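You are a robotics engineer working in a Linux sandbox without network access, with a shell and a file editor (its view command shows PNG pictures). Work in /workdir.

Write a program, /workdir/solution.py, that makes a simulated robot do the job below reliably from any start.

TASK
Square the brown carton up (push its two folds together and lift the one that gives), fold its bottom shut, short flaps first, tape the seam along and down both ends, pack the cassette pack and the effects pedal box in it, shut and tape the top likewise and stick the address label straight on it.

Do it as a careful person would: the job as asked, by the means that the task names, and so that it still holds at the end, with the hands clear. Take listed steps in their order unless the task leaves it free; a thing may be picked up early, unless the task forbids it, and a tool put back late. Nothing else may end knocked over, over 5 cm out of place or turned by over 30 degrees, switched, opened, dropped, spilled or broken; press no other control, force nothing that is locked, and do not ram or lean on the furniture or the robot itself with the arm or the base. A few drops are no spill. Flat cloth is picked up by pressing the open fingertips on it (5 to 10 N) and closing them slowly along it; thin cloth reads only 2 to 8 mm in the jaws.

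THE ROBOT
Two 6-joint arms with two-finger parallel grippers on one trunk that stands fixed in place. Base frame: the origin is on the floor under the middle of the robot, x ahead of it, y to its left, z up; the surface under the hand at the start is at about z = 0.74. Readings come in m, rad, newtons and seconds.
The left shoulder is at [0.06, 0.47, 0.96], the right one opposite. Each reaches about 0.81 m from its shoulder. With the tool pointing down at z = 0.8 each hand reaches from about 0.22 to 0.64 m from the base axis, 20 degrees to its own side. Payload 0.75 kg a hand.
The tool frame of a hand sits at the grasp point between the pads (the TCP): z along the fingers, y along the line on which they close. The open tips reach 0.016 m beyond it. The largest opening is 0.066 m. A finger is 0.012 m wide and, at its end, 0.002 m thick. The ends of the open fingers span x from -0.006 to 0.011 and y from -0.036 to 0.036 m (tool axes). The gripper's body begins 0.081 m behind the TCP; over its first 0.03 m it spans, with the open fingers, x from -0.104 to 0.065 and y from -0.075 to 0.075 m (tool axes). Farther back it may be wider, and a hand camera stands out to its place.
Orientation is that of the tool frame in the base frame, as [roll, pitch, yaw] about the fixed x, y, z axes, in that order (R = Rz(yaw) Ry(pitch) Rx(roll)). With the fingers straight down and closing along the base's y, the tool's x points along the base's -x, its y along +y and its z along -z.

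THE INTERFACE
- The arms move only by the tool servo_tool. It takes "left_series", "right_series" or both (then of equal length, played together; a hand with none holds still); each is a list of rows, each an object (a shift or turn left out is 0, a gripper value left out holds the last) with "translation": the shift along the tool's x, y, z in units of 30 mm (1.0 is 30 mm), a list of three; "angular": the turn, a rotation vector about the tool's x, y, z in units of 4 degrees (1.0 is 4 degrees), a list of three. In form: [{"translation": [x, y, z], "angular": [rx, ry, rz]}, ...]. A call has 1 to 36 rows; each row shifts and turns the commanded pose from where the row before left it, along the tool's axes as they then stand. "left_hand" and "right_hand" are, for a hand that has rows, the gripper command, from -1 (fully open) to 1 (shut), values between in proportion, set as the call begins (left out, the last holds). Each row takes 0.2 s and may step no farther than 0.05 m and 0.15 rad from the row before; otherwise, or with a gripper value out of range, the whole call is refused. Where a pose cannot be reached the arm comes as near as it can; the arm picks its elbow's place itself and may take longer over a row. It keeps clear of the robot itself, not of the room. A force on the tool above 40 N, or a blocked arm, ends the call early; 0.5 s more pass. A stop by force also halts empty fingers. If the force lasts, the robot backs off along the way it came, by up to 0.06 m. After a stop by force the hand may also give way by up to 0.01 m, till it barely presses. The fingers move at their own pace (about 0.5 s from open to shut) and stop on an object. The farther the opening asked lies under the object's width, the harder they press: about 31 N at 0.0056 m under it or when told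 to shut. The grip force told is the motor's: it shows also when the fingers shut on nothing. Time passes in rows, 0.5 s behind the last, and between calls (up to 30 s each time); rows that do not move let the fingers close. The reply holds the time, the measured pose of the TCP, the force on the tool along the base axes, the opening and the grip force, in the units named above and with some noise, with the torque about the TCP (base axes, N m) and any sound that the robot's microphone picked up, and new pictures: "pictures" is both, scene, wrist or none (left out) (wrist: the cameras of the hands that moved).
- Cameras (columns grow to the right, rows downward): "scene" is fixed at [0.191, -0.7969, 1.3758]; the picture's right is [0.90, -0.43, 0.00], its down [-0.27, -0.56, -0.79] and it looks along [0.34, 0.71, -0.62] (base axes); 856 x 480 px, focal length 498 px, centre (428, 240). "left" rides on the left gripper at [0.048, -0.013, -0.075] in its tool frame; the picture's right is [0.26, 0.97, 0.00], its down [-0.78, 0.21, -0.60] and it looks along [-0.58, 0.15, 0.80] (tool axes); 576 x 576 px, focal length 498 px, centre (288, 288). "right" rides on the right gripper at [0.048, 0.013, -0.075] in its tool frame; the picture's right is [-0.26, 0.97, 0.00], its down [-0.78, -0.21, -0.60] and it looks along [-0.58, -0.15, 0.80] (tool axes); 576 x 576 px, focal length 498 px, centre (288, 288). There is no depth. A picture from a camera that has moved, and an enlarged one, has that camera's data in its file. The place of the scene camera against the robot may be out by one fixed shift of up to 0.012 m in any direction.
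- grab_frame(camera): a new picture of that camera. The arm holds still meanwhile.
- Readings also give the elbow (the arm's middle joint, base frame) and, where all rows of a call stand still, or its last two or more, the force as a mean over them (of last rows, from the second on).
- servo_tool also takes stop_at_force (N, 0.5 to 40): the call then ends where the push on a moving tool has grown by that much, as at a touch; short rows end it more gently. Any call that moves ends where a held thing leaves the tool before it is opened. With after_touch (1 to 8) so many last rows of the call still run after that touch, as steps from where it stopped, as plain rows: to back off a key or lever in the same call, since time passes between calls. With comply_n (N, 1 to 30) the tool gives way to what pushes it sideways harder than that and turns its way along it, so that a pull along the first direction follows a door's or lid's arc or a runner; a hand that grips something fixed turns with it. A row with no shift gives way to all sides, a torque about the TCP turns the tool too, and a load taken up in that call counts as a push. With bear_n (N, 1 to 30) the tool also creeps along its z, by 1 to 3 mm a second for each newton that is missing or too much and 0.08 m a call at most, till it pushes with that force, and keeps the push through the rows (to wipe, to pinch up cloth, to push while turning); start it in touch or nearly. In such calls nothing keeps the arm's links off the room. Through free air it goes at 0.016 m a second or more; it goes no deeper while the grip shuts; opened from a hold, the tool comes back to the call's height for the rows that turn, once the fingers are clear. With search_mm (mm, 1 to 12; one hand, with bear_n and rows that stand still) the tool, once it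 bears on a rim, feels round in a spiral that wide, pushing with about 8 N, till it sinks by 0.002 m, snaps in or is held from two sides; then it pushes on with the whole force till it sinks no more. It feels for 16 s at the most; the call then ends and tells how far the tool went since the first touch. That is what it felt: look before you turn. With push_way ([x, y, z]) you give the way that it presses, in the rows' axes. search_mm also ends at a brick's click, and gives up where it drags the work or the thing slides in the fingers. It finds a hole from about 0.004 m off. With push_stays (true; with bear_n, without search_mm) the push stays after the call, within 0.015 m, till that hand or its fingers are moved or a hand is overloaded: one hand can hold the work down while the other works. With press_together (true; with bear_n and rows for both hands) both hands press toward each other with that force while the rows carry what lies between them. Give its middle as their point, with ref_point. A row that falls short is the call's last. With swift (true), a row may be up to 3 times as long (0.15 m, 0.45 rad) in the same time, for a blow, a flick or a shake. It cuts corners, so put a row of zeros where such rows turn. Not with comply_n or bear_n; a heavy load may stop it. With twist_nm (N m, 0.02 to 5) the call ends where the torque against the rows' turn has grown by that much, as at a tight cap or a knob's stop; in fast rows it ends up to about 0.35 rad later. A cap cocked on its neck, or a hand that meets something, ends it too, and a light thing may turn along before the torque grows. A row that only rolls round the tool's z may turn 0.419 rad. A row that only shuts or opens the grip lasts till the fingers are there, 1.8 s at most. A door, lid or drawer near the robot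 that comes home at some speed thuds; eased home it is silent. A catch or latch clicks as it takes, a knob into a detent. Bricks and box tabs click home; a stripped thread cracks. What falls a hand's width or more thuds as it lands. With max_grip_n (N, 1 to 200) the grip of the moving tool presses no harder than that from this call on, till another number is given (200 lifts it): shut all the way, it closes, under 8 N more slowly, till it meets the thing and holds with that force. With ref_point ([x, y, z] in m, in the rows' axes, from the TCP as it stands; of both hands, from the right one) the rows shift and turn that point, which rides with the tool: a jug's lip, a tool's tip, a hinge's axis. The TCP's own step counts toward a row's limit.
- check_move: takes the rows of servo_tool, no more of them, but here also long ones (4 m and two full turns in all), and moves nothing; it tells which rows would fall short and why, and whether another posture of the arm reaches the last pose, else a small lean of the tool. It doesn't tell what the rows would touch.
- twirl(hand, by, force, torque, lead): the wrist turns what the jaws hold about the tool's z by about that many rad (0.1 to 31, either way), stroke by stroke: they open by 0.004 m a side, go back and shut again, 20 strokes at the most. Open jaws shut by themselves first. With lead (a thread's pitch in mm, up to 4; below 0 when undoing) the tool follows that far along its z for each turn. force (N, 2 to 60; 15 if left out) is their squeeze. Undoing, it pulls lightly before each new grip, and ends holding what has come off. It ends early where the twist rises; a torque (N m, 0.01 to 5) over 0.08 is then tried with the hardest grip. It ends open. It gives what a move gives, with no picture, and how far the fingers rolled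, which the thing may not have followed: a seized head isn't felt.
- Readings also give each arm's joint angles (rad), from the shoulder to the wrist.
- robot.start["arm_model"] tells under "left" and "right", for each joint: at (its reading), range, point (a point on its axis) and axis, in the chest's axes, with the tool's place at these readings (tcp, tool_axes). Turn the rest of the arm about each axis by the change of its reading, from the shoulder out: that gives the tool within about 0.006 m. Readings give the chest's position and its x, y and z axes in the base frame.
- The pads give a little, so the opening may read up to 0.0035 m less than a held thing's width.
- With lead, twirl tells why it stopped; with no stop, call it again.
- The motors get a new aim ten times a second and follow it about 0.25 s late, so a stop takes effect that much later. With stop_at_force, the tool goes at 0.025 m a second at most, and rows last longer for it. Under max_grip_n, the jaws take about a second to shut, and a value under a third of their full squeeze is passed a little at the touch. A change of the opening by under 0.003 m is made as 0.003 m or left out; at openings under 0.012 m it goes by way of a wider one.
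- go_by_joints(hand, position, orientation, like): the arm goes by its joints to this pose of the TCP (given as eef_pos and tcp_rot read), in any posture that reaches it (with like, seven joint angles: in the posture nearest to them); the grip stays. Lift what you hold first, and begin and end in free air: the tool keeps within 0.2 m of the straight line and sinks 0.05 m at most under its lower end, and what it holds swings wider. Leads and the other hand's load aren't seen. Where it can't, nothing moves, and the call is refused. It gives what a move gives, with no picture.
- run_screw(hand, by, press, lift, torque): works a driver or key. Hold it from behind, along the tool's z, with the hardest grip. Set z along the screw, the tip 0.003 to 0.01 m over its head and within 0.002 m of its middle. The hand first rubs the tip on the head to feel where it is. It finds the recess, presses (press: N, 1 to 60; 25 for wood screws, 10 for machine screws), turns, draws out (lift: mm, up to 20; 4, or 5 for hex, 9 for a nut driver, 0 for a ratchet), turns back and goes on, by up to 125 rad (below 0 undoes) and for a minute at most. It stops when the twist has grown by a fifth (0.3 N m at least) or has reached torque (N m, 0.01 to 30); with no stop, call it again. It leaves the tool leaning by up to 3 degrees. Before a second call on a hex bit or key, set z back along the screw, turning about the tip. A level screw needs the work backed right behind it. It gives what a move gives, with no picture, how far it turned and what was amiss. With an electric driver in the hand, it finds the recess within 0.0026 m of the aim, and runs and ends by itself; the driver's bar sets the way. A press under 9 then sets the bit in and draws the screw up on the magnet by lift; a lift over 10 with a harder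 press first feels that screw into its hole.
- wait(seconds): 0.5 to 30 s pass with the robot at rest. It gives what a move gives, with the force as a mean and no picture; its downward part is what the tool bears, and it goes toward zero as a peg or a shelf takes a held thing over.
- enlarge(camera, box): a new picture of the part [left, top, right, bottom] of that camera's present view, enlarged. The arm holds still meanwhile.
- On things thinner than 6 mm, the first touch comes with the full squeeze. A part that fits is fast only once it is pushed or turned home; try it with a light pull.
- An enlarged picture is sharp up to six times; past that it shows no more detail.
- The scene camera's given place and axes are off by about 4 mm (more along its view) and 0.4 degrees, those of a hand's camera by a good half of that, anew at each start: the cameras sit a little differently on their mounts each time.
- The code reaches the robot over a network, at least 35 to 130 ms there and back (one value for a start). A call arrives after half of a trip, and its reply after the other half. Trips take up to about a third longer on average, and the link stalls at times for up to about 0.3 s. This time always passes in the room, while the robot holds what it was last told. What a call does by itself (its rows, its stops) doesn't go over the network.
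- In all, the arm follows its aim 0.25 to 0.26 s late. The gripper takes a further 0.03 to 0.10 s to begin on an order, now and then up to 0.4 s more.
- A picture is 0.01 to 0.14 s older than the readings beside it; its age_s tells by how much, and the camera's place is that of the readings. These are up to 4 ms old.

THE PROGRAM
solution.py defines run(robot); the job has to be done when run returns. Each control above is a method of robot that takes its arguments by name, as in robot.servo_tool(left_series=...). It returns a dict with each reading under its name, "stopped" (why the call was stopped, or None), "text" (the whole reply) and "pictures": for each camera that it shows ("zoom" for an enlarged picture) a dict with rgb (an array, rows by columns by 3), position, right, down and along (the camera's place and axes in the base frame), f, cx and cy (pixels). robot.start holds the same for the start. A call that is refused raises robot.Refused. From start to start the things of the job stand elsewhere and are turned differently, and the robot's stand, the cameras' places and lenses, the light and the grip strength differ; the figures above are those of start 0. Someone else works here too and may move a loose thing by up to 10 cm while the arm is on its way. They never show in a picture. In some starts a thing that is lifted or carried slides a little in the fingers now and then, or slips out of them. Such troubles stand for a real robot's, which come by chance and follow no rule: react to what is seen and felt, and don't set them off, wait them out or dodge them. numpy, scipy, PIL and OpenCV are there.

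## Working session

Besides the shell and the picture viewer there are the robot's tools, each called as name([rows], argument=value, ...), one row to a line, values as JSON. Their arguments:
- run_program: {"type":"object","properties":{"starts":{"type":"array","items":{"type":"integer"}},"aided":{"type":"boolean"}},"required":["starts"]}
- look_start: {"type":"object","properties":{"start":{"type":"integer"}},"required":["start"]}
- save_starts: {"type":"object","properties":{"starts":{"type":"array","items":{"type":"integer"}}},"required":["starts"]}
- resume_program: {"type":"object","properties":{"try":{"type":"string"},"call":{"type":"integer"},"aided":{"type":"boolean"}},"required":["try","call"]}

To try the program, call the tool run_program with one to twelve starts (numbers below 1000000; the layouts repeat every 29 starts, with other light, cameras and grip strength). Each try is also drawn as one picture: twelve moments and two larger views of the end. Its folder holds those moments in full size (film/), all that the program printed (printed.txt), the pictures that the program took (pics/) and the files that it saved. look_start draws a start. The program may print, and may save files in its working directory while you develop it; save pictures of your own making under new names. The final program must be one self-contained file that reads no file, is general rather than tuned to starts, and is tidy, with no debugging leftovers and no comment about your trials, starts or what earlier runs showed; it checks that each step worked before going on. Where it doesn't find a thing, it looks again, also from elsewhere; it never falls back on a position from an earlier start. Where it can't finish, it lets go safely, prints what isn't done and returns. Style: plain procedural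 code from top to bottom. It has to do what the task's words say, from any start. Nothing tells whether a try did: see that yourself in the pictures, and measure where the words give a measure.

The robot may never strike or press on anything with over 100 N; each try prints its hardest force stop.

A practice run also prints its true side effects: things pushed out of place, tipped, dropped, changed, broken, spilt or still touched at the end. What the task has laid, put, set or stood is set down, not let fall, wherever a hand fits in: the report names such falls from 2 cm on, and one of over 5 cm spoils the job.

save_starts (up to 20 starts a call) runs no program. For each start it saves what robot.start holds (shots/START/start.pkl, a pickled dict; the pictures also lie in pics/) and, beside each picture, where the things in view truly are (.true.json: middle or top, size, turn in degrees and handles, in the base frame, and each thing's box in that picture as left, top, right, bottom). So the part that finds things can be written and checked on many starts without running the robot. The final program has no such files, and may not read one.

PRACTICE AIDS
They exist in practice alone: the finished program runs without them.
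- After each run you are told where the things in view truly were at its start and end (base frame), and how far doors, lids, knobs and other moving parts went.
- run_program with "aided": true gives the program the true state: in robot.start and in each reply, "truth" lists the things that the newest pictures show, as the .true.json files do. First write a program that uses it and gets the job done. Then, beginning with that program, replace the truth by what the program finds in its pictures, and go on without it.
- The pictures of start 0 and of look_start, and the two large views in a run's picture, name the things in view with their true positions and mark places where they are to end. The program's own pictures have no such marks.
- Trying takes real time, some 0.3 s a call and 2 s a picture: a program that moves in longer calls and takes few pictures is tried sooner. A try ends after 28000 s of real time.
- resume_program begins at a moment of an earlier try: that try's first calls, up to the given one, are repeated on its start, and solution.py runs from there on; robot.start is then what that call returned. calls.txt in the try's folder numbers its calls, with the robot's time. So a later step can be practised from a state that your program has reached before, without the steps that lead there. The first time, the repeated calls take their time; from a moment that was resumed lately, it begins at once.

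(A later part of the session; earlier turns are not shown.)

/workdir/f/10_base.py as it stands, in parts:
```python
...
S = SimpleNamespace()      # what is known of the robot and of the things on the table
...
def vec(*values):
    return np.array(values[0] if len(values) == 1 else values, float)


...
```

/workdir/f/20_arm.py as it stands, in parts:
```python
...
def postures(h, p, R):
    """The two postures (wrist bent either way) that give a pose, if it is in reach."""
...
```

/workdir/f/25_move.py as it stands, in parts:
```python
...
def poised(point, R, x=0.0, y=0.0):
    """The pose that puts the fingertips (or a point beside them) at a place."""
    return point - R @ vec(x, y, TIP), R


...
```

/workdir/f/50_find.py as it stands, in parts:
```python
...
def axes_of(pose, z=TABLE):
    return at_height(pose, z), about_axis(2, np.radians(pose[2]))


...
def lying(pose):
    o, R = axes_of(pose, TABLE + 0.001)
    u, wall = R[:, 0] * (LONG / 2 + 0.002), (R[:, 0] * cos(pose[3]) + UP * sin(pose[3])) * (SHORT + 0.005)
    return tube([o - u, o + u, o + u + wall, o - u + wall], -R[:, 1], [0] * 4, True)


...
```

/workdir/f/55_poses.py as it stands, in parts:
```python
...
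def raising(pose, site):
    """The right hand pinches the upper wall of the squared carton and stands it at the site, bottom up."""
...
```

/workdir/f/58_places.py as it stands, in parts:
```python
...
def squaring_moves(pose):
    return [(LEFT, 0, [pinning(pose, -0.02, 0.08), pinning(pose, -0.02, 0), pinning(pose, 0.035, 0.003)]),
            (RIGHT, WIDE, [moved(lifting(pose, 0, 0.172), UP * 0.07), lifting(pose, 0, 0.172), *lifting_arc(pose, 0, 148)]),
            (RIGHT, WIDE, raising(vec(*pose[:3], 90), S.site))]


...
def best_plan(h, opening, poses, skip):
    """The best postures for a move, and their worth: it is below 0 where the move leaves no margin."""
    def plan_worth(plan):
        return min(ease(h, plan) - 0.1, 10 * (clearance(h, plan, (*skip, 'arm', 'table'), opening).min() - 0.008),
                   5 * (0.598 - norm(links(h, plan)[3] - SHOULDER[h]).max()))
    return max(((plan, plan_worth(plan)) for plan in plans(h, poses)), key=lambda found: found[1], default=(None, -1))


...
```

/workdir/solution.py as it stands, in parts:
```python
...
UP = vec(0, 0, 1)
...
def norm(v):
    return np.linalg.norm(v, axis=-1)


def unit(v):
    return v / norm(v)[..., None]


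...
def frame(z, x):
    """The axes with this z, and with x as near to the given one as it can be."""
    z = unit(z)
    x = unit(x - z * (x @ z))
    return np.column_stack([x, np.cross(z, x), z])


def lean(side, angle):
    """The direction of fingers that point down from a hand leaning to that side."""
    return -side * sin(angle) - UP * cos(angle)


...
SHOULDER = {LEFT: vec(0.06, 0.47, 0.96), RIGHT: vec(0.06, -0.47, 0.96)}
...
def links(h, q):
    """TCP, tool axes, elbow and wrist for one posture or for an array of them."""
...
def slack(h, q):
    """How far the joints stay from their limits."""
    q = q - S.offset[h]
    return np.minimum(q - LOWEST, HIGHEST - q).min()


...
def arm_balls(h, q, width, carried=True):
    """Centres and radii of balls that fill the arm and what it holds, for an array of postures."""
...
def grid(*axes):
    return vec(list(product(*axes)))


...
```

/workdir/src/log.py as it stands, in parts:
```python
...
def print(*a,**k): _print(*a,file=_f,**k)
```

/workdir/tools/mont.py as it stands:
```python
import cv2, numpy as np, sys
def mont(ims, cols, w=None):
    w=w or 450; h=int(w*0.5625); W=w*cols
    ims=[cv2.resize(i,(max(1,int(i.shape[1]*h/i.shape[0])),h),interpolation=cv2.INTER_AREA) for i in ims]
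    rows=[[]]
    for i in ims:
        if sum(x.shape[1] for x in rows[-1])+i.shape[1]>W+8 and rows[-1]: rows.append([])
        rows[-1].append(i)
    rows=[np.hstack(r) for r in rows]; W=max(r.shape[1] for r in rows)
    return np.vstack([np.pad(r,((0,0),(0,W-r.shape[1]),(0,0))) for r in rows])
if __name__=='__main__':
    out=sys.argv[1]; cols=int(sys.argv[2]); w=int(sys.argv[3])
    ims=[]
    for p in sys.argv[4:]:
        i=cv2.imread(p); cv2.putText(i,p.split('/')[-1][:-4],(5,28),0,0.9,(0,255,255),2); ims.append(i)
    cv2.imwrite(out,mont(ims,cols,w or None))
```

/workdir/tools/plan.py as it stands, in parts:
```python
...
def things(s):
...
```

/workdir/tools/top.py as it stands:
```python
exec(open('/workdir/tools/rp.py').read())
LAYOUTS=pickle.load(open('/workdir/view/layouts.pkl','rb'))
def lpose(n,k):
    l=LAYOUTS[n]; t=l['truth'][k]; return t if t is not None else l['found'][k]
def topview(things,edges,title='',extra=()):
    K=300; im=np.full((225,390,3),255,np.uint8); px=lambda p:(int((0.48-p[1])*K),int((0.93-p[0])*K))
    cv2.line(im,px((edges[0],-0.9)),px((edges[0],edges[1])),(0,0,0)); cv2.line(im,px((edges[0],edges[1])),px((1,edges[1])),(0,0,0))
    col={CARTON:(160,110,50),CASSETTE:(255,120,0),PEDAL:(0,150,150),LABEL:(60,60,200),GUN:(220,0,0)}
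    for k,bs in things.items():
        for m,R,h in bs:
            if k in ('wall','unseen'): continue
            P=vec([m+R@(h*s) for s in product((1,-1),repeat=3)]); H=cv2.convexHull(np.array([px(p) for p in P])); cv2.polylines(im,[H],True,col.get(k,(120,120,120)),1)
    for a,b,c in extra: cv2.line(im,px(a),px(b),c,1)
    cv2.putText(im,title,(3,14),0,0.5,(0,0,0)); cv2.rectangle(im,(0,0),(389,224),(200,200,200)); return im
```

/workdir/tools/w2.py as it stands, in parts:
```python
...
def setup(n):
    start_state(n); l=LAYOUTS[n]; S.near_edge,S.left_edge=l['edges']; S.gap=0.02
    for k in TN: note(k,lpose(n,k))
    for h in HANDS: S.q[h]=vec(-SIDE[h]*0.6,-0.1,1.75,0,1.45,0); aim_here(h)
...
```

```bash
cd /workdir; cat > /tmp/t.py <<'E'
__name__='x'
exec(open('/workdir/tools/w2.py').read())
setup(2); S.site=vec(0.45,-0.135,130); S.things={'wall':S.things['wall']}
for yaw in (-120,-105,-90,-75,-60):
  for x in (0.40,0.44,0.48,0.52,0.56):
    print(yaw,x,*[np.round([best_plan(*m,LOOSE)[1] for m in squaring_moves(vec(x,y,yaw))],2) for y in (-0.06,-0.11,-0.16,-0.21)])
P=raising(vec(0.49,-0.055,-90,90),S.site)
for p,R in P: print(p,[np.degrees(q).round() for q in postures(RIGHT,p,R)])
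E
python3 /tmp/t.py
```

```text
-120 0.4 [ 0.04 -0.02 -1.  ] [ 0.04 -0.06 -1.  ] [ 0.04 -0.04 -1.  ] [ 0.04  0.05 -1.  ]
-120 0.44 [ 0.16  0.11 -1.  ] [ 0.13  0.07 -1.  ] [-1.    0.09 -1.  ] [-0.02  0.16 -1.  ]
-120 0.48 [ 0.12  0.24 -1.  ] [-1.    0.21 -1.  ] [-1.    0.23 -1.  ] [-1.    0.25 -1.  ]
-120 0.52 [-1.    0.25 -1.  ] [-1.    0.25 -1.  ] [ 0.02  0.25 -1.  ] [-1.    0.25 -1.  ]
-120 0.56 [-1.    0.25 -1.  ] [-1.    0.25 -1.  ] [-1.    0.25 -1.  ] [-1.    0.25 -1.  ]
-105 0.4 [-0.14  0.25 -1.  ] [-0.14  0.25 -1.  ] [-0.14  0.25 -1.  ] [-1.    0.25 -1.  ]
-105 0.44 [ 0.08  0.25 -1.  ] [ 0.08  0.25 -1.  ] [ 0.03  0.25 -1.  ] [-1.    0.25 -1.  ]
-105 0.48 [ 0.25  0.25 -1.  ] [ 0.14  0.25 -1.  ] [-0.03  0.25 -1.  ] [-1.    0.25 -1.  ]
-105 0.52 [ 0.21  0.25 -1.  ] [ 0.08  0.25 -1.  ] [-1.    0.25 -1.  ] [-1.    0.25 -1.  ]
-105 0.56 [ 0.15  0.25 -1.  ] [ 0.01  0.25 -1.  ] [-1.    0.25 -1.  ] [-1.    0.25 -1.  ]
-90 0.4 [-0.29  0.25 -1.  ] [-0.29  0.25 -1.  ] [-1.    0.25 -1.  ] [-1.    0.25 -1.  ]
-90 0.44 [ 0.1   0.25 -1.  ] [ 0.03  0.25 -1.  ] [-1.    0.25 -1.  ] [-1.    0.25 -1.  ]
-90 0.48 [ 0.14  0.25 -1.  ] [-0.02  0.25 -1.  ] [-1.    0.25 -1.  ] [-1.    0.25 -1.  ]
-90 0.52 [ 0.09  0.25 -1.  ] [-1.    0.25 -1.  ] [-1.    0.25 -1.  ] [-1.    0.25 -1.  ]
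-90 0.56 [ 0.03  0.19 -1.  ] [-1.    0.25 -1.  ] [-1.    0.24 -1.  ] [-1.    0.21 -1.  ]
-75 0.4 [-0.27  0.25 -1.  ] [-1.    0.25 -1.  ] [-1.    0.25 -1.  ] [-1.    0.25 -1.  ]
-75 0.44 [-0.02  0.25 -1.  ] [-1.    0.25 -1.  ] [-1.    0.25 -1.  ] [-1.    0.24 -1.  ]
-75 0.48 [-0.06  0.2  -1.  ] [-1.    0.19 -1.  ] [-1.    0.17 -1.  ] [-1.    0.13 -1.  ]
-75 0.52 [-1.    0.07 -1.  ] [-1.    0.06 -1.  ] [-1.    0.03 -1.  ] [-1.   -0.02 -1.  ]
-75 0.56 [-1 -1 -1] [-1 -1 -1] [-1 -1 -1] [-1 -1 -1]
-60 0.4 [-1.    0.12 -1.  ] [-1.    0.12 -1.  ] [-1.    0.11 -1.  ] [-1.    0.08 -1.  ]
-60 0.44 [-1.   -0.04 -1.  ] [-1.   -0.04 -1.  ] [-1.   -0.05 -1.  ] [-1 -1 -1]
-60 0.48 [-1 -1 -1] [-1 -1 -1] [-1 -1 -1] [-1 -1 -1]
-60 0.52 [-1 -1 -1] [-1 -1 -1] [-1 -1 -1] [-1 -1 -1]
-60 0.56 [-1 -1 -1] [-1 -1 -1] [-1 -1 -1] [-1 -1 -1]
[ 0.325 -0.055  0.923] [array([ 80.,  31., 103., -86.,  73.,  42.]), array([  80.,   31.,  103.,   94.,  -73., -138.])]
[ 0.36  -0.055  0.893] [array([ 76.,  41., 101., -97.,  77.,  52.]), array([  76.,   41.,  101.,   83.,  -77., -128.])]
[ 0.4   -0.055  0.893] [array([  71.,   45.,   97., -105.,   79.,   54.]), array([  71.,   45.,   97.,   75.,  -79., -126.])]
[ 0.432 -0.055  0.893] [array([  67.,   46.,   94., -108.,   76.,   53.]), array([  67.,   46.,   94.,   72.,  -76., -127.])]
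[ 0.44  -0.058  0.96 ] [array([  66.,   32.,   97., -101.,   64.,   37.]), array([  66.,   32.,   97.,   79.,  -64., -143.])]
[ 0.447 -0.061  0.977] [array([ 63.,  27.,  97., -92.,  54.,  23.]), array([  63.,   27.,   97.,   88.,  -54., -157.])]
[ 0.455 -0.064  0.997] [array([ 60.,  22.,  93., -77.,  47.,   4.]), array([  60.,   22.,   93.,  103.,  -47., -176.])]
[ 0.463 -0.067  1.01 ] [array([ 57.,  21.,  88., -58.,  45., -19.]), array([ 57.,  21.,  88., 122., -45., 161.])]
[ 0.47  -0.07   1.016] [array([ 54.,  22.,  80., -40.,  49., -41.]), array([ 54.,  22.,  80., 140., -49., 139.])]
[ 0.478 -0.073  1.015] [array([ 51.,  25.,  72., -26.,  56., -57.]), array([ 51.,  25.,  72., 154., -56., 123.])]
[ 0.486 -0.076  1.007] [array([ 48.,  30.,  62., -16.,  66., -69.]), array([ 48.,  30.,  62., 164., -66., 111.])]
[ 0.493 -0.08   0.992] [array([ 45.,  37.,  50.,  -9.,  77., -78.]), array([ 45.,  37.,  50., 171., -77., 102.])]
[ 0.501 -0.083  0.97 ] [array([ 43.,  48.,  33.,  -4.,  91., -85.]), array([ 43.,  48.,  33., 176., -91.,  95.])]
[ 0.509 -0.086  0.943] []
[ 0.509 -0.086  0.923] []
```

```bash
cd /workdir; cat runs/096_start9/log.txt | cut -c1-220; grep -v ' T ' runs/096_start9/verbose.txt | cut -c1-200 | tail -16; python3 tools/mont.py view/a.png 3 560 $(ls runs/096_start9/pics/*.png | tail -9)
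```

```text
[126]    T  [0.49, -0.055, 0.742] yaw -90.0 tilt 0 bb=0 bt=0 bw=178 fb=0 ft=0 lb=0 lt=0 lw=2
[128]    T (0.258, 0.002, array([ 0.,  0., -1.]), array([-1.,  0., -0.])) [0.49, -0.055, 0.742] yaw -90.0 tilt 0 bb=0 bt=0 bw=178 fb=0 ft=0 lb=0 lt=0 lw=2
[130]    T (0.252, 0.002, array([-1.,  4., -0.]), array([-1.,  0., -0.])) [0.49, -0.055, 0.742] yaw -90.0 tilt 0 bb=0 bt=0 bw=178 fb=0 ft=0 lb=0 lt=0 lw=2
[132]    T (0.246, 0.008, array([-1.,  7.,  3.]), array([-3., -2.,  0.])) [0.491, -0.052, 0.743] yaw -90.0 tilt 1 bb=0 bt=0 bw=178 fb=0 ft=0 lb=0 lt=0 lw=2
[134]    T (0.24, 0.025, array([-1., 10.,  3.]), array([-5., -3.,  1.])) [0.492, -0.05, 0.748] yaw -90.0 tilt 3 bb=0 bt=0 bw=178 fb=0 ft=0 lb=0 lt=0 lw=2
[136]    T (0.228, 0.05, array([-4., 17.,  3.]), array([-7., -6.,  2.])) [0.494, -0.047, 0.755] yaw -90.0 tilt 7 bb=0 bt=0 bw=178 fb=0 ft=0 lb=0 lt=0 lw=2
[138]    T (0.212, 0.075, array([-8., 25.,  1.]), array([-8., -8.,  2.])) [0.496, -0.044, 0.763] yaw -90.0 tilt 12 bb=0 bt=0 bw=178 fb=0 ft=0 lb=0 lt=0 lw=2
[140]    T (0.19, 0.1, array([-14.,  39.,  -2.]), array([-9., -9.,  2.])) [0.498, -0.041, 0.771] yaw -88.0 tilt 16 bb=0 bt=0 bw=178 fb=0 ft=0 lb=0 lt=0 lw=2
[143]    T  [0.49, -0.054, 0.745] yaw -89.0 tilt 2 bb=0 bt=0 bw=178 fb=0 ft=0 lb=0 lt=0 lw=2
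[143] END cpu 1
[119]     approach 462 l [0.396 0.474 1.043] lag [ 0.1  0.5 -0.7] F [0. 0. 0.] [ 1. -1. -2.] w 0.0
[122]     approach 462 r [ 0.382 -0.569  1.044] lag [ 0.  -0.  -2.5] F [0. 0. 0.] [ 4. -1.  0.] w 0.0
[125]     dev_run 1112 l [0.466 0.065 0.756] lag [-0.3 -0.2 -0.6] F [0. 0. 0.] [-4.  5.  2.] w 0.0
[125]     dev_run 1112 r [ 0.469 -0.328  0.758] lag [1.5 0.5 0. ] F [0. 0. 0.] [-5. -1.  2.] w 0.0
[127]     dev_run 1114 r [ 0.47  -0.315  0.758] lag [ 0.5  0.1 -0.5] F [0. 0. 0.] [-5. -2.  2.] w 0.0
[129]     dev_run 1114 r [ 0.471 -0.313  0.758] lag [-0.6  3.8 -0.2] F [0. 0. 0.] [-6. -4.  2.] w 0.0
[131]     dev_run 1114 r [ 0.471 -0.31   0.761] lag [-1.2  7.2  2.5] F [0. 0. 0.] [ 0. -6. -4.] w 0.0
[133]     dev_run 1114 r [ 0.471 -0.307  0.778] lag [-1.2 10.1  3.3] F [0. 0. 0.] [-1. -8. -4.] w 0.0
[135]     dev_run 1114 r [ 0.474 -0.302  0.803] lag [-4.1 16.8  2.7] F [0. 0. 0.] [ -1. -12.  -3.] w 0.0
[137]     dev_run 1114 r [ 0.478 -0.294  0.83 ] lag [-7.8 25.1  1.3] F [0. 0. 0.] [ -1. -16.  -0.] w 0.0
[139]     dev_run 1114 r [ 0.484 -0.287  0.858] lag [-14.4  39.4  -1.7] F [0. 0. 0.] [  0. -24.   3.] w 0.0
[142]     dev_run 1115 r [ 0.469 -0.347  0.805] lag [ 1.3 -0.4  1.2] F [0. 0. 0.] [ 5.  2. -3.] w 0.0
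[143] END cpu 1
```

View /workdir/view/a.png

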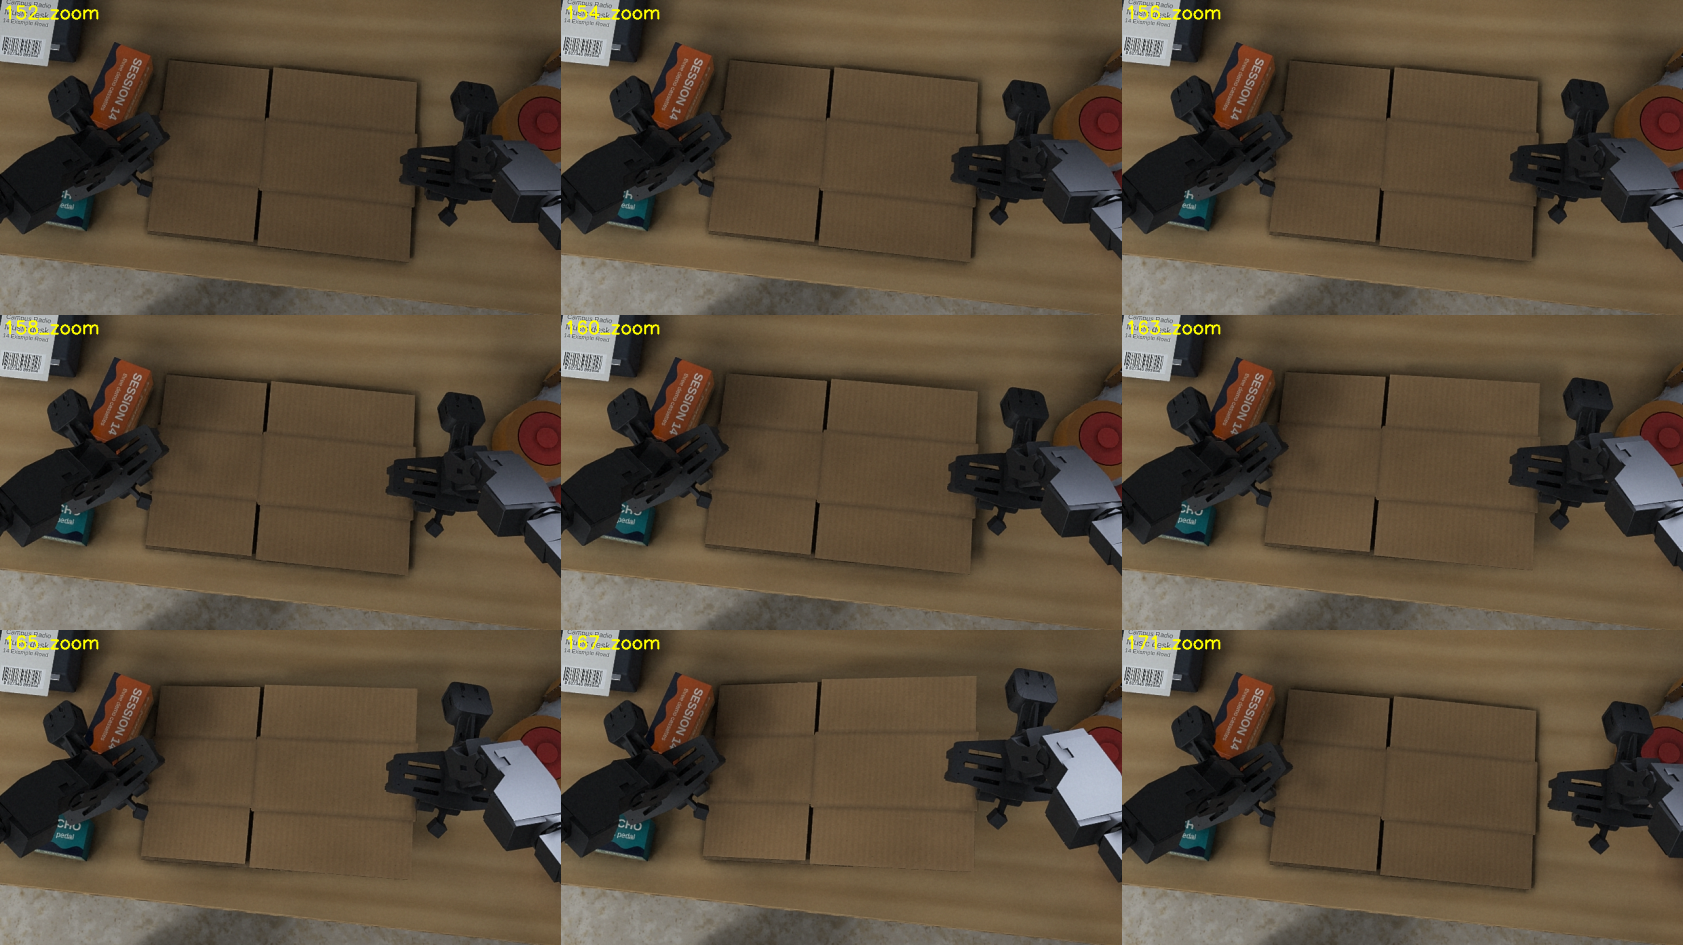

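```bash
cd /workdir; cat > /tmp/t.py <<'E'
__name__='x'
exec(open('/workdir/tools/w2.py').read())
setup(2); S.site=vec(0.45,-0.135,130); S.things={'wall':S.things['wall']}
def pin(pose,inward,z,k,a,sg=1,sl=46):
    o,(u,v,_)=axes_of(pose)[0],axes_of(pose)[1].T; side=-unit(v+k*u)
    return poised(o+u*a+v*(inward-0.1255)+UP*z,frame(lean(side,sl),np.cross(side,UP)*sg))
def dense(pose,ang):
    f=lying(vec(*pose[:3],ang))[0][3:]; sh=grid(*[np.linspace(0,1,40)]*2); return (f[:,:1]+sh@(f[:,[1,3]]-f[:,:1])).reshape(-1,3)
pose=vec(0.48,-0.08,-90)
for sg in (1,-1):
 for k in (0.55,0.9,1.3,2):
  for a,inw in ((0.025,0.008),(0.025,0.02),(0.025,0.035),(-0.01,0.02),(-0.01,0.035)):
    Q=[q for q in postures(LEFT,*pin(pose,inw,0.003,k,a,sg)) if slack(LEFT,q)>0]
    if not Q: print(sg,k,a,'no'); continue
    c,r=arm_balls(LEFT,Q[0][None],0)
    print(sg,k,a,inw,[round((norm(dense(pose,ang)[:,None]-c[0])-r).min()*1000) for ang in (10,25,40,60,80,100,120,135,148)],'slack',round(max(slack(LEFT,q) for q in Q),2),'reach',round(norm(links(LEFT,Q[0])[3]-SHOULDER[LEFT]),3))
E
python3 /tmp/t.py; grep -l "arc(" runs/0*/solution.py | head; cat exp/s3.py | cut -c1-250
```

```text
1 0.55 0.025 0.008 [-1, 8, 15, 4, 17, 17, 4, 5, 15] slack 0.21 reach 0.531
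1 0.55 0.025 0.02 [-2, -4, 8, -5, 12, 12, -5, -4, 6] slack 0.2 reach 0.535
1 0.55 0.025 0.035 [-6, -9, -2, -8, 10, 10, -8, -6, -6] slack 0.18 reach 0.541
1 0.55 -0.01 0.02 [-4, -3, 0, -7, 9, 12, -5, -4, 9] slack 0.3 reach 0.503
1 0.55 -0.01 0.035 [-4, -6, -3, -18, -6, 7, -8, -7, 2] slack 0.28 reach 0.508
1 0.9 0.025 0.008 [-2, 1, 8, -1, 14, 14, -1, -1, 7] slack 0.27 reach 0.511
1 0.9 0.025 0.02 [-4, -10, -2, -11, 10, 10, -8, -7, 0] slack 0.26 reach 0.516
1 0.9 0.025 0.035 [-6, -10, -7, -16, 8, 10, -8, -11, -3] slack 0.24 reach 0.522
1 0.9 -0.01 0.02 [-4, -4, -6, -12, -10, -3, -8, -7, 1] slack 0.34 reach 0.484
1 0.9 -0.01 0.035 [-4, -4, -6, -15, -14, -5, -8, -10, -1] slack 0.33 reach 0.491
1 1.3 0.025 0.008 [-2, -5, 0, -17, 6, 12, -6, -5, 1] slack 0.3 reach 0.502
1 1.3 0.025 0.02 [-3, -9, -9, -19, 6, 10, -8, -7, -1] slack 0.28 reach 0.507
1 1.3 0.025 0.035 [-5, -9, -9, -19, 6, 10, -8, -11, -13] slack 0.27 reach 0.514
1 1.3 -0.01 0.02 [-4, -5, -7, -12, -11, -8, -8, -7, 1] slack 0.36 reach 0.476
1 1.3 -0.01 0.035 [-4, -5, -7, -18, -11, -8, -8, -11, -12] slack 0.35 reach 0.483
1 2 0.025 0.008 [-3, -8, -9, -19, 6, 10, -8, -7, 0] slack 0.31 reach 0.499
1 2 0.025 0.02 [-3, -8, -10, -19, -2, 7, -8, -11, -12] slack 0.29 reach 0.505
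1 2 0.025 0.035 [-4, -8, -10, -19, -15, -5, -13, -24, -17] slack 0.27 reach 0.512
1 2 -0.01 0.02 [-4, -5, -8, -11, -11, -7, -8, -11, -12] slack 0.37 reach 0.475
1 2 -0.01 0.035 [-4, -5, -8, -17, -13, -13, -13, -24, -17] slack 0.35 reach 0.483
-1 0.55 0.025 0.008 [0, 8, 15, 4, 6, 17, 4, 5, 3] slack 0.21 reach 0.531
-1 0.55 0.025 0.02 [-2, -4, 8, -5, -6, 10, -5, -4, -8] slack 0.2 reach 0.535
-1 0.55 0.025 0.035 [-7, -9, -2, -8, -21, 3, -8, -12, -20] slack 0.18 reach 0.541
-1 0.55 -0.01 0.02 [-6, -3, 0, -7, 10, -6, -5, -4, -8] slack 0.3 reach 0.503
-1 0.55 -0.01 0.035 [-5, -6, -3, -18, 3, -21, -8, -12, -21] slack 0.28 reach 0.508
-1 0.9 0.025 0.008 [-1, 1, 8, -1, -20, -3, -1, -12, -21] slack 0.27 reach 0.511
-1 0.9 0.025 0.02 [-4, -10, -2, -8, -27, -5, -8, -13, -23] slack 0.26 reach 0.516
-1 0.9 0.025 0.035 [-6, -10, -7, -8, -27, -5, -8, -13, -23] slack 0.24 reach 0.522
-1 0.9 -0.01 0.02 [-5, -4, -6, -12, 8, -24, -8, -13, -23] slack 0.34 reach 0.484
-1 0.9 -0.01 0.035 [-5, -4, -6, -15, 8, -24, -8, -13, -23] slack 0.33 reach 0.491
-1 1.3 0.025 0.008 [-2, -5, 0, -5, -26, -6, -6, -13, -23] slack 0.3 reach 0.502
-1 1.3 0.025 0.02 [-4, -9, -9, -8, -26, -6, -8, -13, -23] slack 0.28 reach 0.507
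-1 1.3 0.025 0.035 [-5, -9, -9, -8, -26, -6, -8, -13, -23] slack 0.27 reach 0.514
-1 1.3 -0.01 0.02 [-4, -4, -7, -12, 8, -23, -8, -13, -23] slack 0.36 reach 0.476
-1 1.3 -0.01 0.035 [-4, -4, -7, -18, -3, -23, -8, -13, -23] slack 0.35 reach 0.483
-1 2 0.025 0.008 [-3, -8, -9, -8, -30, -3, -8, -13, -23] slack 0.31 reach 0.499
-1 2 0.025 0.02 [-3, -8, -10, -8, -29, -3, -8, -13, -23] slack 0.29 reach 0.505
-1 2 0.025 0.035 [-4, -8, -10, -13, -30, -5, -13, -24, -23] slack 0.27 reach 0.512
-1 2 -0.01 0.02 [-4, -5, -8, -11, -6, -27, -8, -13, -23] slack 0.37 reach 0.475
-1 2 -0.01 0.035 [-5, -5, -8, -17, -13, -27, -13, -24, -23] slack 0.35 reach 0.483
runs/023_start9/solution.py
runs/024_start9/solution.py
runs/025_start9/solution.py
runs/027_start9/solution.py
runs/028_start9/solution.py
runs/060_start9/solution.py
runs/061_start9/solution.py
runs/062_start9/solution.py
runs/063_start9/solution.py
runs/064_start9/solution.py
def run(robot):
    a=np.radians(-90); u=A(np.cos(a),np.sin(a),0); v=A(-u[1],u[0],0); c=A(0.499,-0.033,0.74)
    mv('left',S.cmd['left'][0]+A(-0.03,0.02,0.02),S.cmd['left'][0]+A(-0.05,0.1,0.15),S.cmd['left'][0]+A(-0.05,0.3,0.25))
    hg=c-v*0.051+UP*0.153+u*0.02
    R=frame(-UP*0.7-u*0.6+v*0.35,-v)
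    tip=lambda a,r=0.05:(hg+r*(-v*np.cos(a)-UP*np.sin(a))-R[:,2]*0.016,R)
    jmv('right',*tip(-0.9),grip=1); settle('right')
    for top,w in ((45,0),(70,0),(70,5),(70,20)):
        play(right=[tip(a) for a in np.radians(np.arange(-20,top+1,5))]); sh('right')
        if w: robot.wait(seconds=w)
        snap(c+u*0.07)
        play(right=[tip(a) for a in np.radians(np.arange(top,-21,-5))]); snap(c+u*0.07)
```

```bash
cd /workdir; for r in 060 061 062 063 064; do echo "## $r"; awk '/^def run\(robot\)/{c++} c>=1' runs/${r}_start9/solution.py | head -16 | cut -c1-260 | grep -v '^_run\|^def run(robot):$' | head -12; tail -8 runs/${r}_start9/printed.txt | cut -c1-200; done 2>&1 | head -120
```

```text
## 060
    rebase(); S.c=A(0.412,-0.121,0.913); S.d=dirn(131); look()
    p,R=S.cmd['right']; sft=A(0.45,-0.125,0.913)-S.c
    mv('right',p+UP*0.03,p+sft+UP*0.03,p+sft,step=0.01); settle('right'); look()
    p,R=S.cmd['right']; mv('right',(p-UP*0.012+S.f*0.007,rv(np.cross(UP,S.f)*0.08)@R),step=0.004); sh('right'); look()
    w=0.05
    jmv('left',*creaser(-0.06,0.1,35,w),grip=opening(w)); mv('left',creaser(-0.02,0.062,35,w)); settle('left')
    go('left',[creaser(*k,w) for k in keys([(-0.02,0.062,35),(0.005,0.062,35),(0.02,0.057,35),(0.04,0.035,30)],4)]); snap(S.c)
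    go('left',[creaser(*k,w) for k in keys([(0.04,0.035,30),(0.047,0.0,25),(0.045,-0.035,20)],5)]); snap(S.c)
    for w in (0.038,0.027,0.016):
        go('left',[creaser(w*0.94-0.002,-0.035,20,w)],lg=opening(w))
    look(); robot.wait(seconds=12); snap(S.c); pic('left')
    go('left',[creaser(*k,0.05) for k in keys([(0.016,-0.035,20),(0.045,-0.03,20),(0.04,0.03,25),(0.0,0.06,35)],3)],lg=opening(0.05)); look()
## 061
    rebase(); S.c=A(0.412,-0.121,0.913); S.d=dirn(131); look()
    p,R=S.cmd['right']; sft=A(0.45,-0.125,0.913)-S.c
    mv('right',p+UP*0.03,p+sft+UP*0.03,p+sft,step=0.01); mv('right',S.cmd['right'][0],grip=0); look(); S.ang=dict(B=0,near=0,far=0)
    R=frame(lean(-S.d,0),S.d); p=pt(-0.045,-HW,-0.007)-R[:,2]*0.016
    mv('right',(p,R)); settle('right'); mv('right',p,grip=1); look()
    mv('right',(p-UP*0.01+S.f*0.005,rv(np.cross(UP,S.f)*0.08)@R),step=0.004); sh('right'); look()
    w=0.05
    jmv('left',*creaser(-0.06,0.1,35,w),grip=opening(w)); mv('left',creaser(-0.02,0.062,35,w)); settle('left')
    go('left',[creaser(*k,w) for k in keys([(-0.02,0.062,35),(0.005,0.062,35),(0.02,0.057,35),(0.04,0.035,30)],4)]); snap(S.c)
    go('left',[creaser(*k,w) for k in keys([(0.04,0.035,30),(0.047,0.0,25),(0.045,-0.035,22)],5)]); snap(S.c)
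    for w in (0.038,0.027,0.016):
        go('left',[creaser(w*0.93-0.002,-0.035,22,w)],lg=opening(w))
## 062
    w=0.066; S.ang=dict(B=0,near=0,far=0)
    jmv('left',*creaser(-0.06,0.1,35,w),grip=opening(w)); mv('left',creaser(-0.02,0.062,35,w)); settle('left')
    go('left',[creaser(*k,w) for k in keys([(-0.02,0.062,35),(0.005,0.062,35),(0.02,0.057,35),(0.042,0.04,25)],4)]); snap(S.c)
    go('left',[creaser(*k,w) for k in keys([(0.042,0.04,25),(0.048,0.0,22)],5)]); snap(S.c)
    go('left',[creaser(*k,w) for k in keys([(0.048,0.0,22),(0.05,-0.03,22)],5)]); snap(S.c)
    for w in (0.052,0.04,0.028,0.016):
        go('left',[creaser(w*0.93-0.002,-0.032,22,w)],lg=opening(w))
    look(); robot.wait(seconds=12); snap(S.c); pic('left')
    go('left',[creaser(*k,0.055) for k in keys([(0.016,-0.032,22),(0.045,-0.03,22),(0.04,0.03,25),(0.0,0.06,35)],3)],lg=opening(0.055)); look()
RESUME='gASV8xkAAAAAAABLdH2UKIwDY21klH2UKIwEbGVmdJSMFm51bXB5Ll9jb3JlLm11bHRpYXJyYXmUjAxfcmVjb25zdHJ1Y3SUk5SMBW51bXB5lIwHbmRhcnJheZSTlEsAhZRDAWKUh5RSlChLAUsDhZRoB4wFZHR5cGWUk5SMAmY4lImIh5RSlChLA4wBPJROTk5K/////0r/////SwB0lGKJQxg0tRA0zr7bP9qVpEdN9cE/aLFtsodL8T+U
import copy,base64
class Proxy:
## 063
    S.ang=dict(B=0,near=0,far=0); look(); S.r['stopped']=None
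    robot.wait(seconds=10)
    go('left',[creaser(*k,0.055) for k in keys([(0.035,-0.034,22),(0.045,-0.03,22),(0.04,0.03,25),(0.0,0.06,35)],3)],lg=opening(0.055)); look()
    mv('left',creaser(-0.05,0.09,45,0.055)); S.ang=dict(B=0,near=0)
    jmv('left',*flappinch(S.d,1,-0.04,0.07,68),grip=opening(0.04)); mv('left',flappinch(S.d,1,-0.01,0.055,68)); settle('left')
    mv('left',flappinch(S.d,1,0.035,0.045,68),step=0.01); mv('left',S.cmd['left'][0],grip=1); sh('left')
    p,R=S.cmd['right']; mv('right',(p+UP*0.01-S.f*0.005,rv(np.cross(UP,S.f)*-0.08)@R),step=0.004); mv('right',S.cmd['right'][0],grip=0); mv('right',S.cmd['right'][0]+UP*0.11)
    mv('left',S.cmd['left'][0]-UP*0.008,step=0.004); look(); S.ang=dict(near=0,far=0)
    f=lambda a,z,w=-0.015:poker(unit(-S.d-S.f*np.clip((0.045-a)*7,0,0.6)),a-HL,w,z,50)
    jmv('right',*f(-0.05,0.11),grip=1); mv('right',f(-0.02,0.062)); settle('right')
    go('right',[f(*k) for k in keys([(-0.02,0.062),(0.005,0.062),(0.025,0.057),(0.045,0.038)],4)]); snap(S.c)
    go('right',[f(*k) for k in keys([(0.045,0.038),(0.055,0.01),(0.055,-0.015,)],4)]); look(); S.ang=dict(near=0)
## 064
    look(); S.ang=dict(near=0)
    f=lambda a,z,w=-0.015:poker(unit(-S.d-S.f*np.clip((0.045-a)*7,0,0.6)),a-HL,w,z,50)
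    go('right',[f(*k) for k in keys([(0.055,-0.015),(0.05,0.005),(0.03,0.02),(-0.005,0.04)],3)]); snap(S.c)
    def g(b,r=0.06): x,z=arc(r,b); return poker(-S.f,-0.055,x-HW,z,45)
    mv('right',poker(-S.f,-HL-0.02,-HW-0.02,0.075,45),g(-22)); settle('right'); S.ang=dict(A=90)
    go('right',[g(b) for b in range(-15,50,5)]); snap(S.c)
    go('right',[g(b) for b in range(50,101,5)]); look()
    P0=S.cmd['left']
    go('left',[about(P0,pt(0,HW,0.0035-0.008),S.d*np.radians(b)) for b in range(5,26,5)])
    p,R=S.cmd['left']; mv('left',p+UP*0.004,grip=opening(0.018)); mv('left',p-R[:,2]*0.07,step=0.012); look()
    def k(b,r=0.055): x,z=arc(r,b,0.002); return holder(0.06,HW-x-0.022,z)
    print(np.degrees(S.q['left']).round()); jmv('left',*holder(0.13,0.045,0.09),grip=opening(0.044)); print(np.degrees(S.q['left']).round()); mv('left',k(10)); settle('left')
```

```bash
cd /workdir; for r in 023 024 025 026 027 028 029; do echo "## $r"; awk '/^def run\(robot\)/{c++} c>=1' runs/${r}_start9/solution.py | grep -v "^RESUME" | head -14 | cut -c1-230 | sed '/^import\|^class/,$d' | tail -9; grep -v '^ *\[[0-9]*\] *\(left\|right\)' runs/${r}_start9/printed.txt | tail -7 | cut -c1-170; done 2>&1 | head -110
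```

```text
## 023
    a=np.radians(-89); u=A(np.cos(a),np.sin(a),0); v=A(-u[1],u[0],0); c=A(0.492,-0.046,0.74)
    Rr=S.cmd['right'][1]; low=Rr[:,1]*np.sign(-Rr[2,1])*0.034+Rr[:,2]*0.016
    p0=S.cmd['right'][0]
    def arc(a0,a1,r=0.125):
        play(right=[(c+u*0.105-v*0.02+r*(u*np.cos(a)+UP*np.sin(a))-low,Rr) for a in np.radians(np.linspace(a0,a1,int(abs(a1-a0)/4)+1))])
    arc(86,45); snap(c+u*0.07); robot.wait(seconds=15); snap(c+u*0.07)
    for top in (100,112,124):
        arc(45,top); sh('right'); snap(c+u*0.07); arc(top,45); snap(c+u*0.07)
    robot.wait(seconds=30); snap(c+u*0.07)
## 024
    arc(45,149); sh('right'); snap(c+u*0.07); arc(149,75); T=snap(c+u*0.07)
    c=A(T['brown carton']['centre']); c[2]=0.74
    mv('right',S.cmd['right'][0]+u*0.05,S.cmd['right'][0]+u*0.05+UP*0.1)
    R=frame(-UP+v*0.3-u*0.3,-v); hg=c+v*0.051+UP*0.153+u*0.06
    jmv('right',hg+v*0.04+UP*0.06,R,grip=1)
    tip=lambda a,r=0.05:(hg+r*(v*np.cos(a)-UP*np.sin(a))-R[:,2]*0.016,R)
    R=frame(-UP*0.8-u*0.6-v*0.3,-v)
    jmv('right',*tip(-0.6)); settle('right')
    for top in (45,70,90):
## 025
    a=np.radians(-89); u=A(np.cos(a),np.sin(a),0); v=A(-u[1],u[0],0); c=A(0.492,-0.046,0.74)
    Rr=S.cmd['right'][1]; low=Rr[:,1]*np.sign(-Rr[2,1])*0.034+Rr[:,2]*0.016
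    def arc(a0,a1,r=0.125):
        play(right=[(c+u*0.105-v*0.02+r*(u*np.cos(a)+UP*np.sin(a))-low,Rr) for a in np.radians(np.linspace(a0,a1,int(abs(a1-a0)/4)+1))])
    arc(86,94); 
    for top,w in ((94,0),(94,5),(94,25),(110,0),(110,5),(110,25)):
        if top>0: arc(30 if S.calls>35 else 90,top)
        if w: robot.wait(seconds=w)
        print(top,w); snap(c+u*0.07); arc(top,25); snap(c+u*0.07)
## 026
    hg=c-v*0.051+UP*0.153+u*0.02
    R=frame(-UP*0.7-u*0.6+v*0.35,-v)
    tip=lambda a,r=0.05:(hg+r*(-v*np.cos(a)-UP*np.sin(a))-R[:,2]*0.016,R)
    jmv('right',*tip(-0.9),grip=1); settle('right')
    for top,w in ((45,0),(70,0),(70,5),(70,20)):
        play(right=[tip(a) for a in np.radians(np.arange(-20,top+1,5))]); sh('right')
        if w: robot.wait(seconds=w)
        snap(c+u*0.07)
        play(right=[tip(a) for a in np.radians(np.arange(top,-21,-5))]); snap(c+u*0.07)
## 027
    def arc(a0,a1): play(right=[(at(a),Rr) for a in np.linspace(a0,a1,int(abs(a1-a0)/5)+1)])
    def ang():
        r=zoom(c+u*0.07,0.2); return truth(r)['brown carton back wall']['now']*-1+180
    def free():
        p=S.cmd['right'][0]; mv('right',p+u*0.1-UP*0.01,p+u*0.2-UP*0.01,step=0.012); return ang()
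    a=free(); print('84 ->',a); robot.wait(seconds=20); print('later',ang())
    for top,w in ((94,5),(94,30),(110,1),(110,30)):
        mv('right',at(a-10)+u*0.06,at(a-10)); arc(a-10,top); robot.wait(seconds=w); b=ang(); a=free(); print(top,w,b,'->',a)
    robot.wait(seconds=30); print('later',ang())
## 028
    mv('right',at(50)+u*0.06,at(50)); arc(50,139); robot.wait(seconds=15); snap(c); arc(139,95); mv('right',S.cmd['right'][0]+u*0.1); T=snap(c)
    mv('left',S.cmd['left'][0]+A(-0.03,0.02,0.02),S.cmd['left'][0]+A(-0.05,0.1,0.15),S.cmd['left'][0]+A(-0.05,0.25,0.25)); T=snap(c)
    c=A(T['brown carton']['centre']); c[2]=0.74+0.11; a=np.radians(T['brown carton']['yaw']); u=A(np.cos(a),np.sin(a),0)
    # carry it to the right
    jboth(lambda h:clamp(h,c+UP*0.1,u,0.14,0,0.8),lg=-1,rg=-1); mboth(lambda h:clamp(h,c,u,0.125,0,0.8)); settle('left'); settle('right')
    mboth(lambda h:clamp(h,c,u,0.107,0,0.8),step=0.005); shb()
    for h in HANDS: S.push[h]=-SIDE[h]*u*6
    mboth(lambda h:S.cmd[h]); shb(); snap(c)
    c2=A(0.45,-0.15,0.85); u2=A(0,-1,0)
## 029
    squeeze(u,4); shb(); snap(c)
    c2=A(0.44,-0.15,0.84); u2=A(0,-1,0)
    both(lambda h,t:clamp(h,c+(c2-c)*t+UP*0.02*np.sin(np.pi*t),u2,0.107,-q,0.8),np.linspace(0,1,14)[1:]); shb(); snap(c2)
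    squeeze(u,0)
    mboth(lambda h:clamp(h,c2,u2,0.135,-q,0.8),step=0.008); T=snap(c2)
    c,u=cpose(T); c[2]=0.74+0.077
    mboth(lambda h:clamp(h,c,u,0.13,-q)); settle('left'); settle('right'); mboth(lambda h:clamp(h,c,u,0.107,-q),step=0.005)
    squeeze(u,4); shb()
    mboth(lambda h:clamp(h,c+UP*0.085,u,0.107,-q),step=0.01); shb(); snap(c)
```

```bash
cd /workdir; for r in 022 023 024 025 027 028; do echo "## $r"; cat runs/${r}_start9/printed.txt | grep -v "^ *$" | cut -c1-230 | head -${N:-16}; done 2>&1 | head -90
```

```text
## 022
## 023
## 024
## 025
## 027
## 028
```

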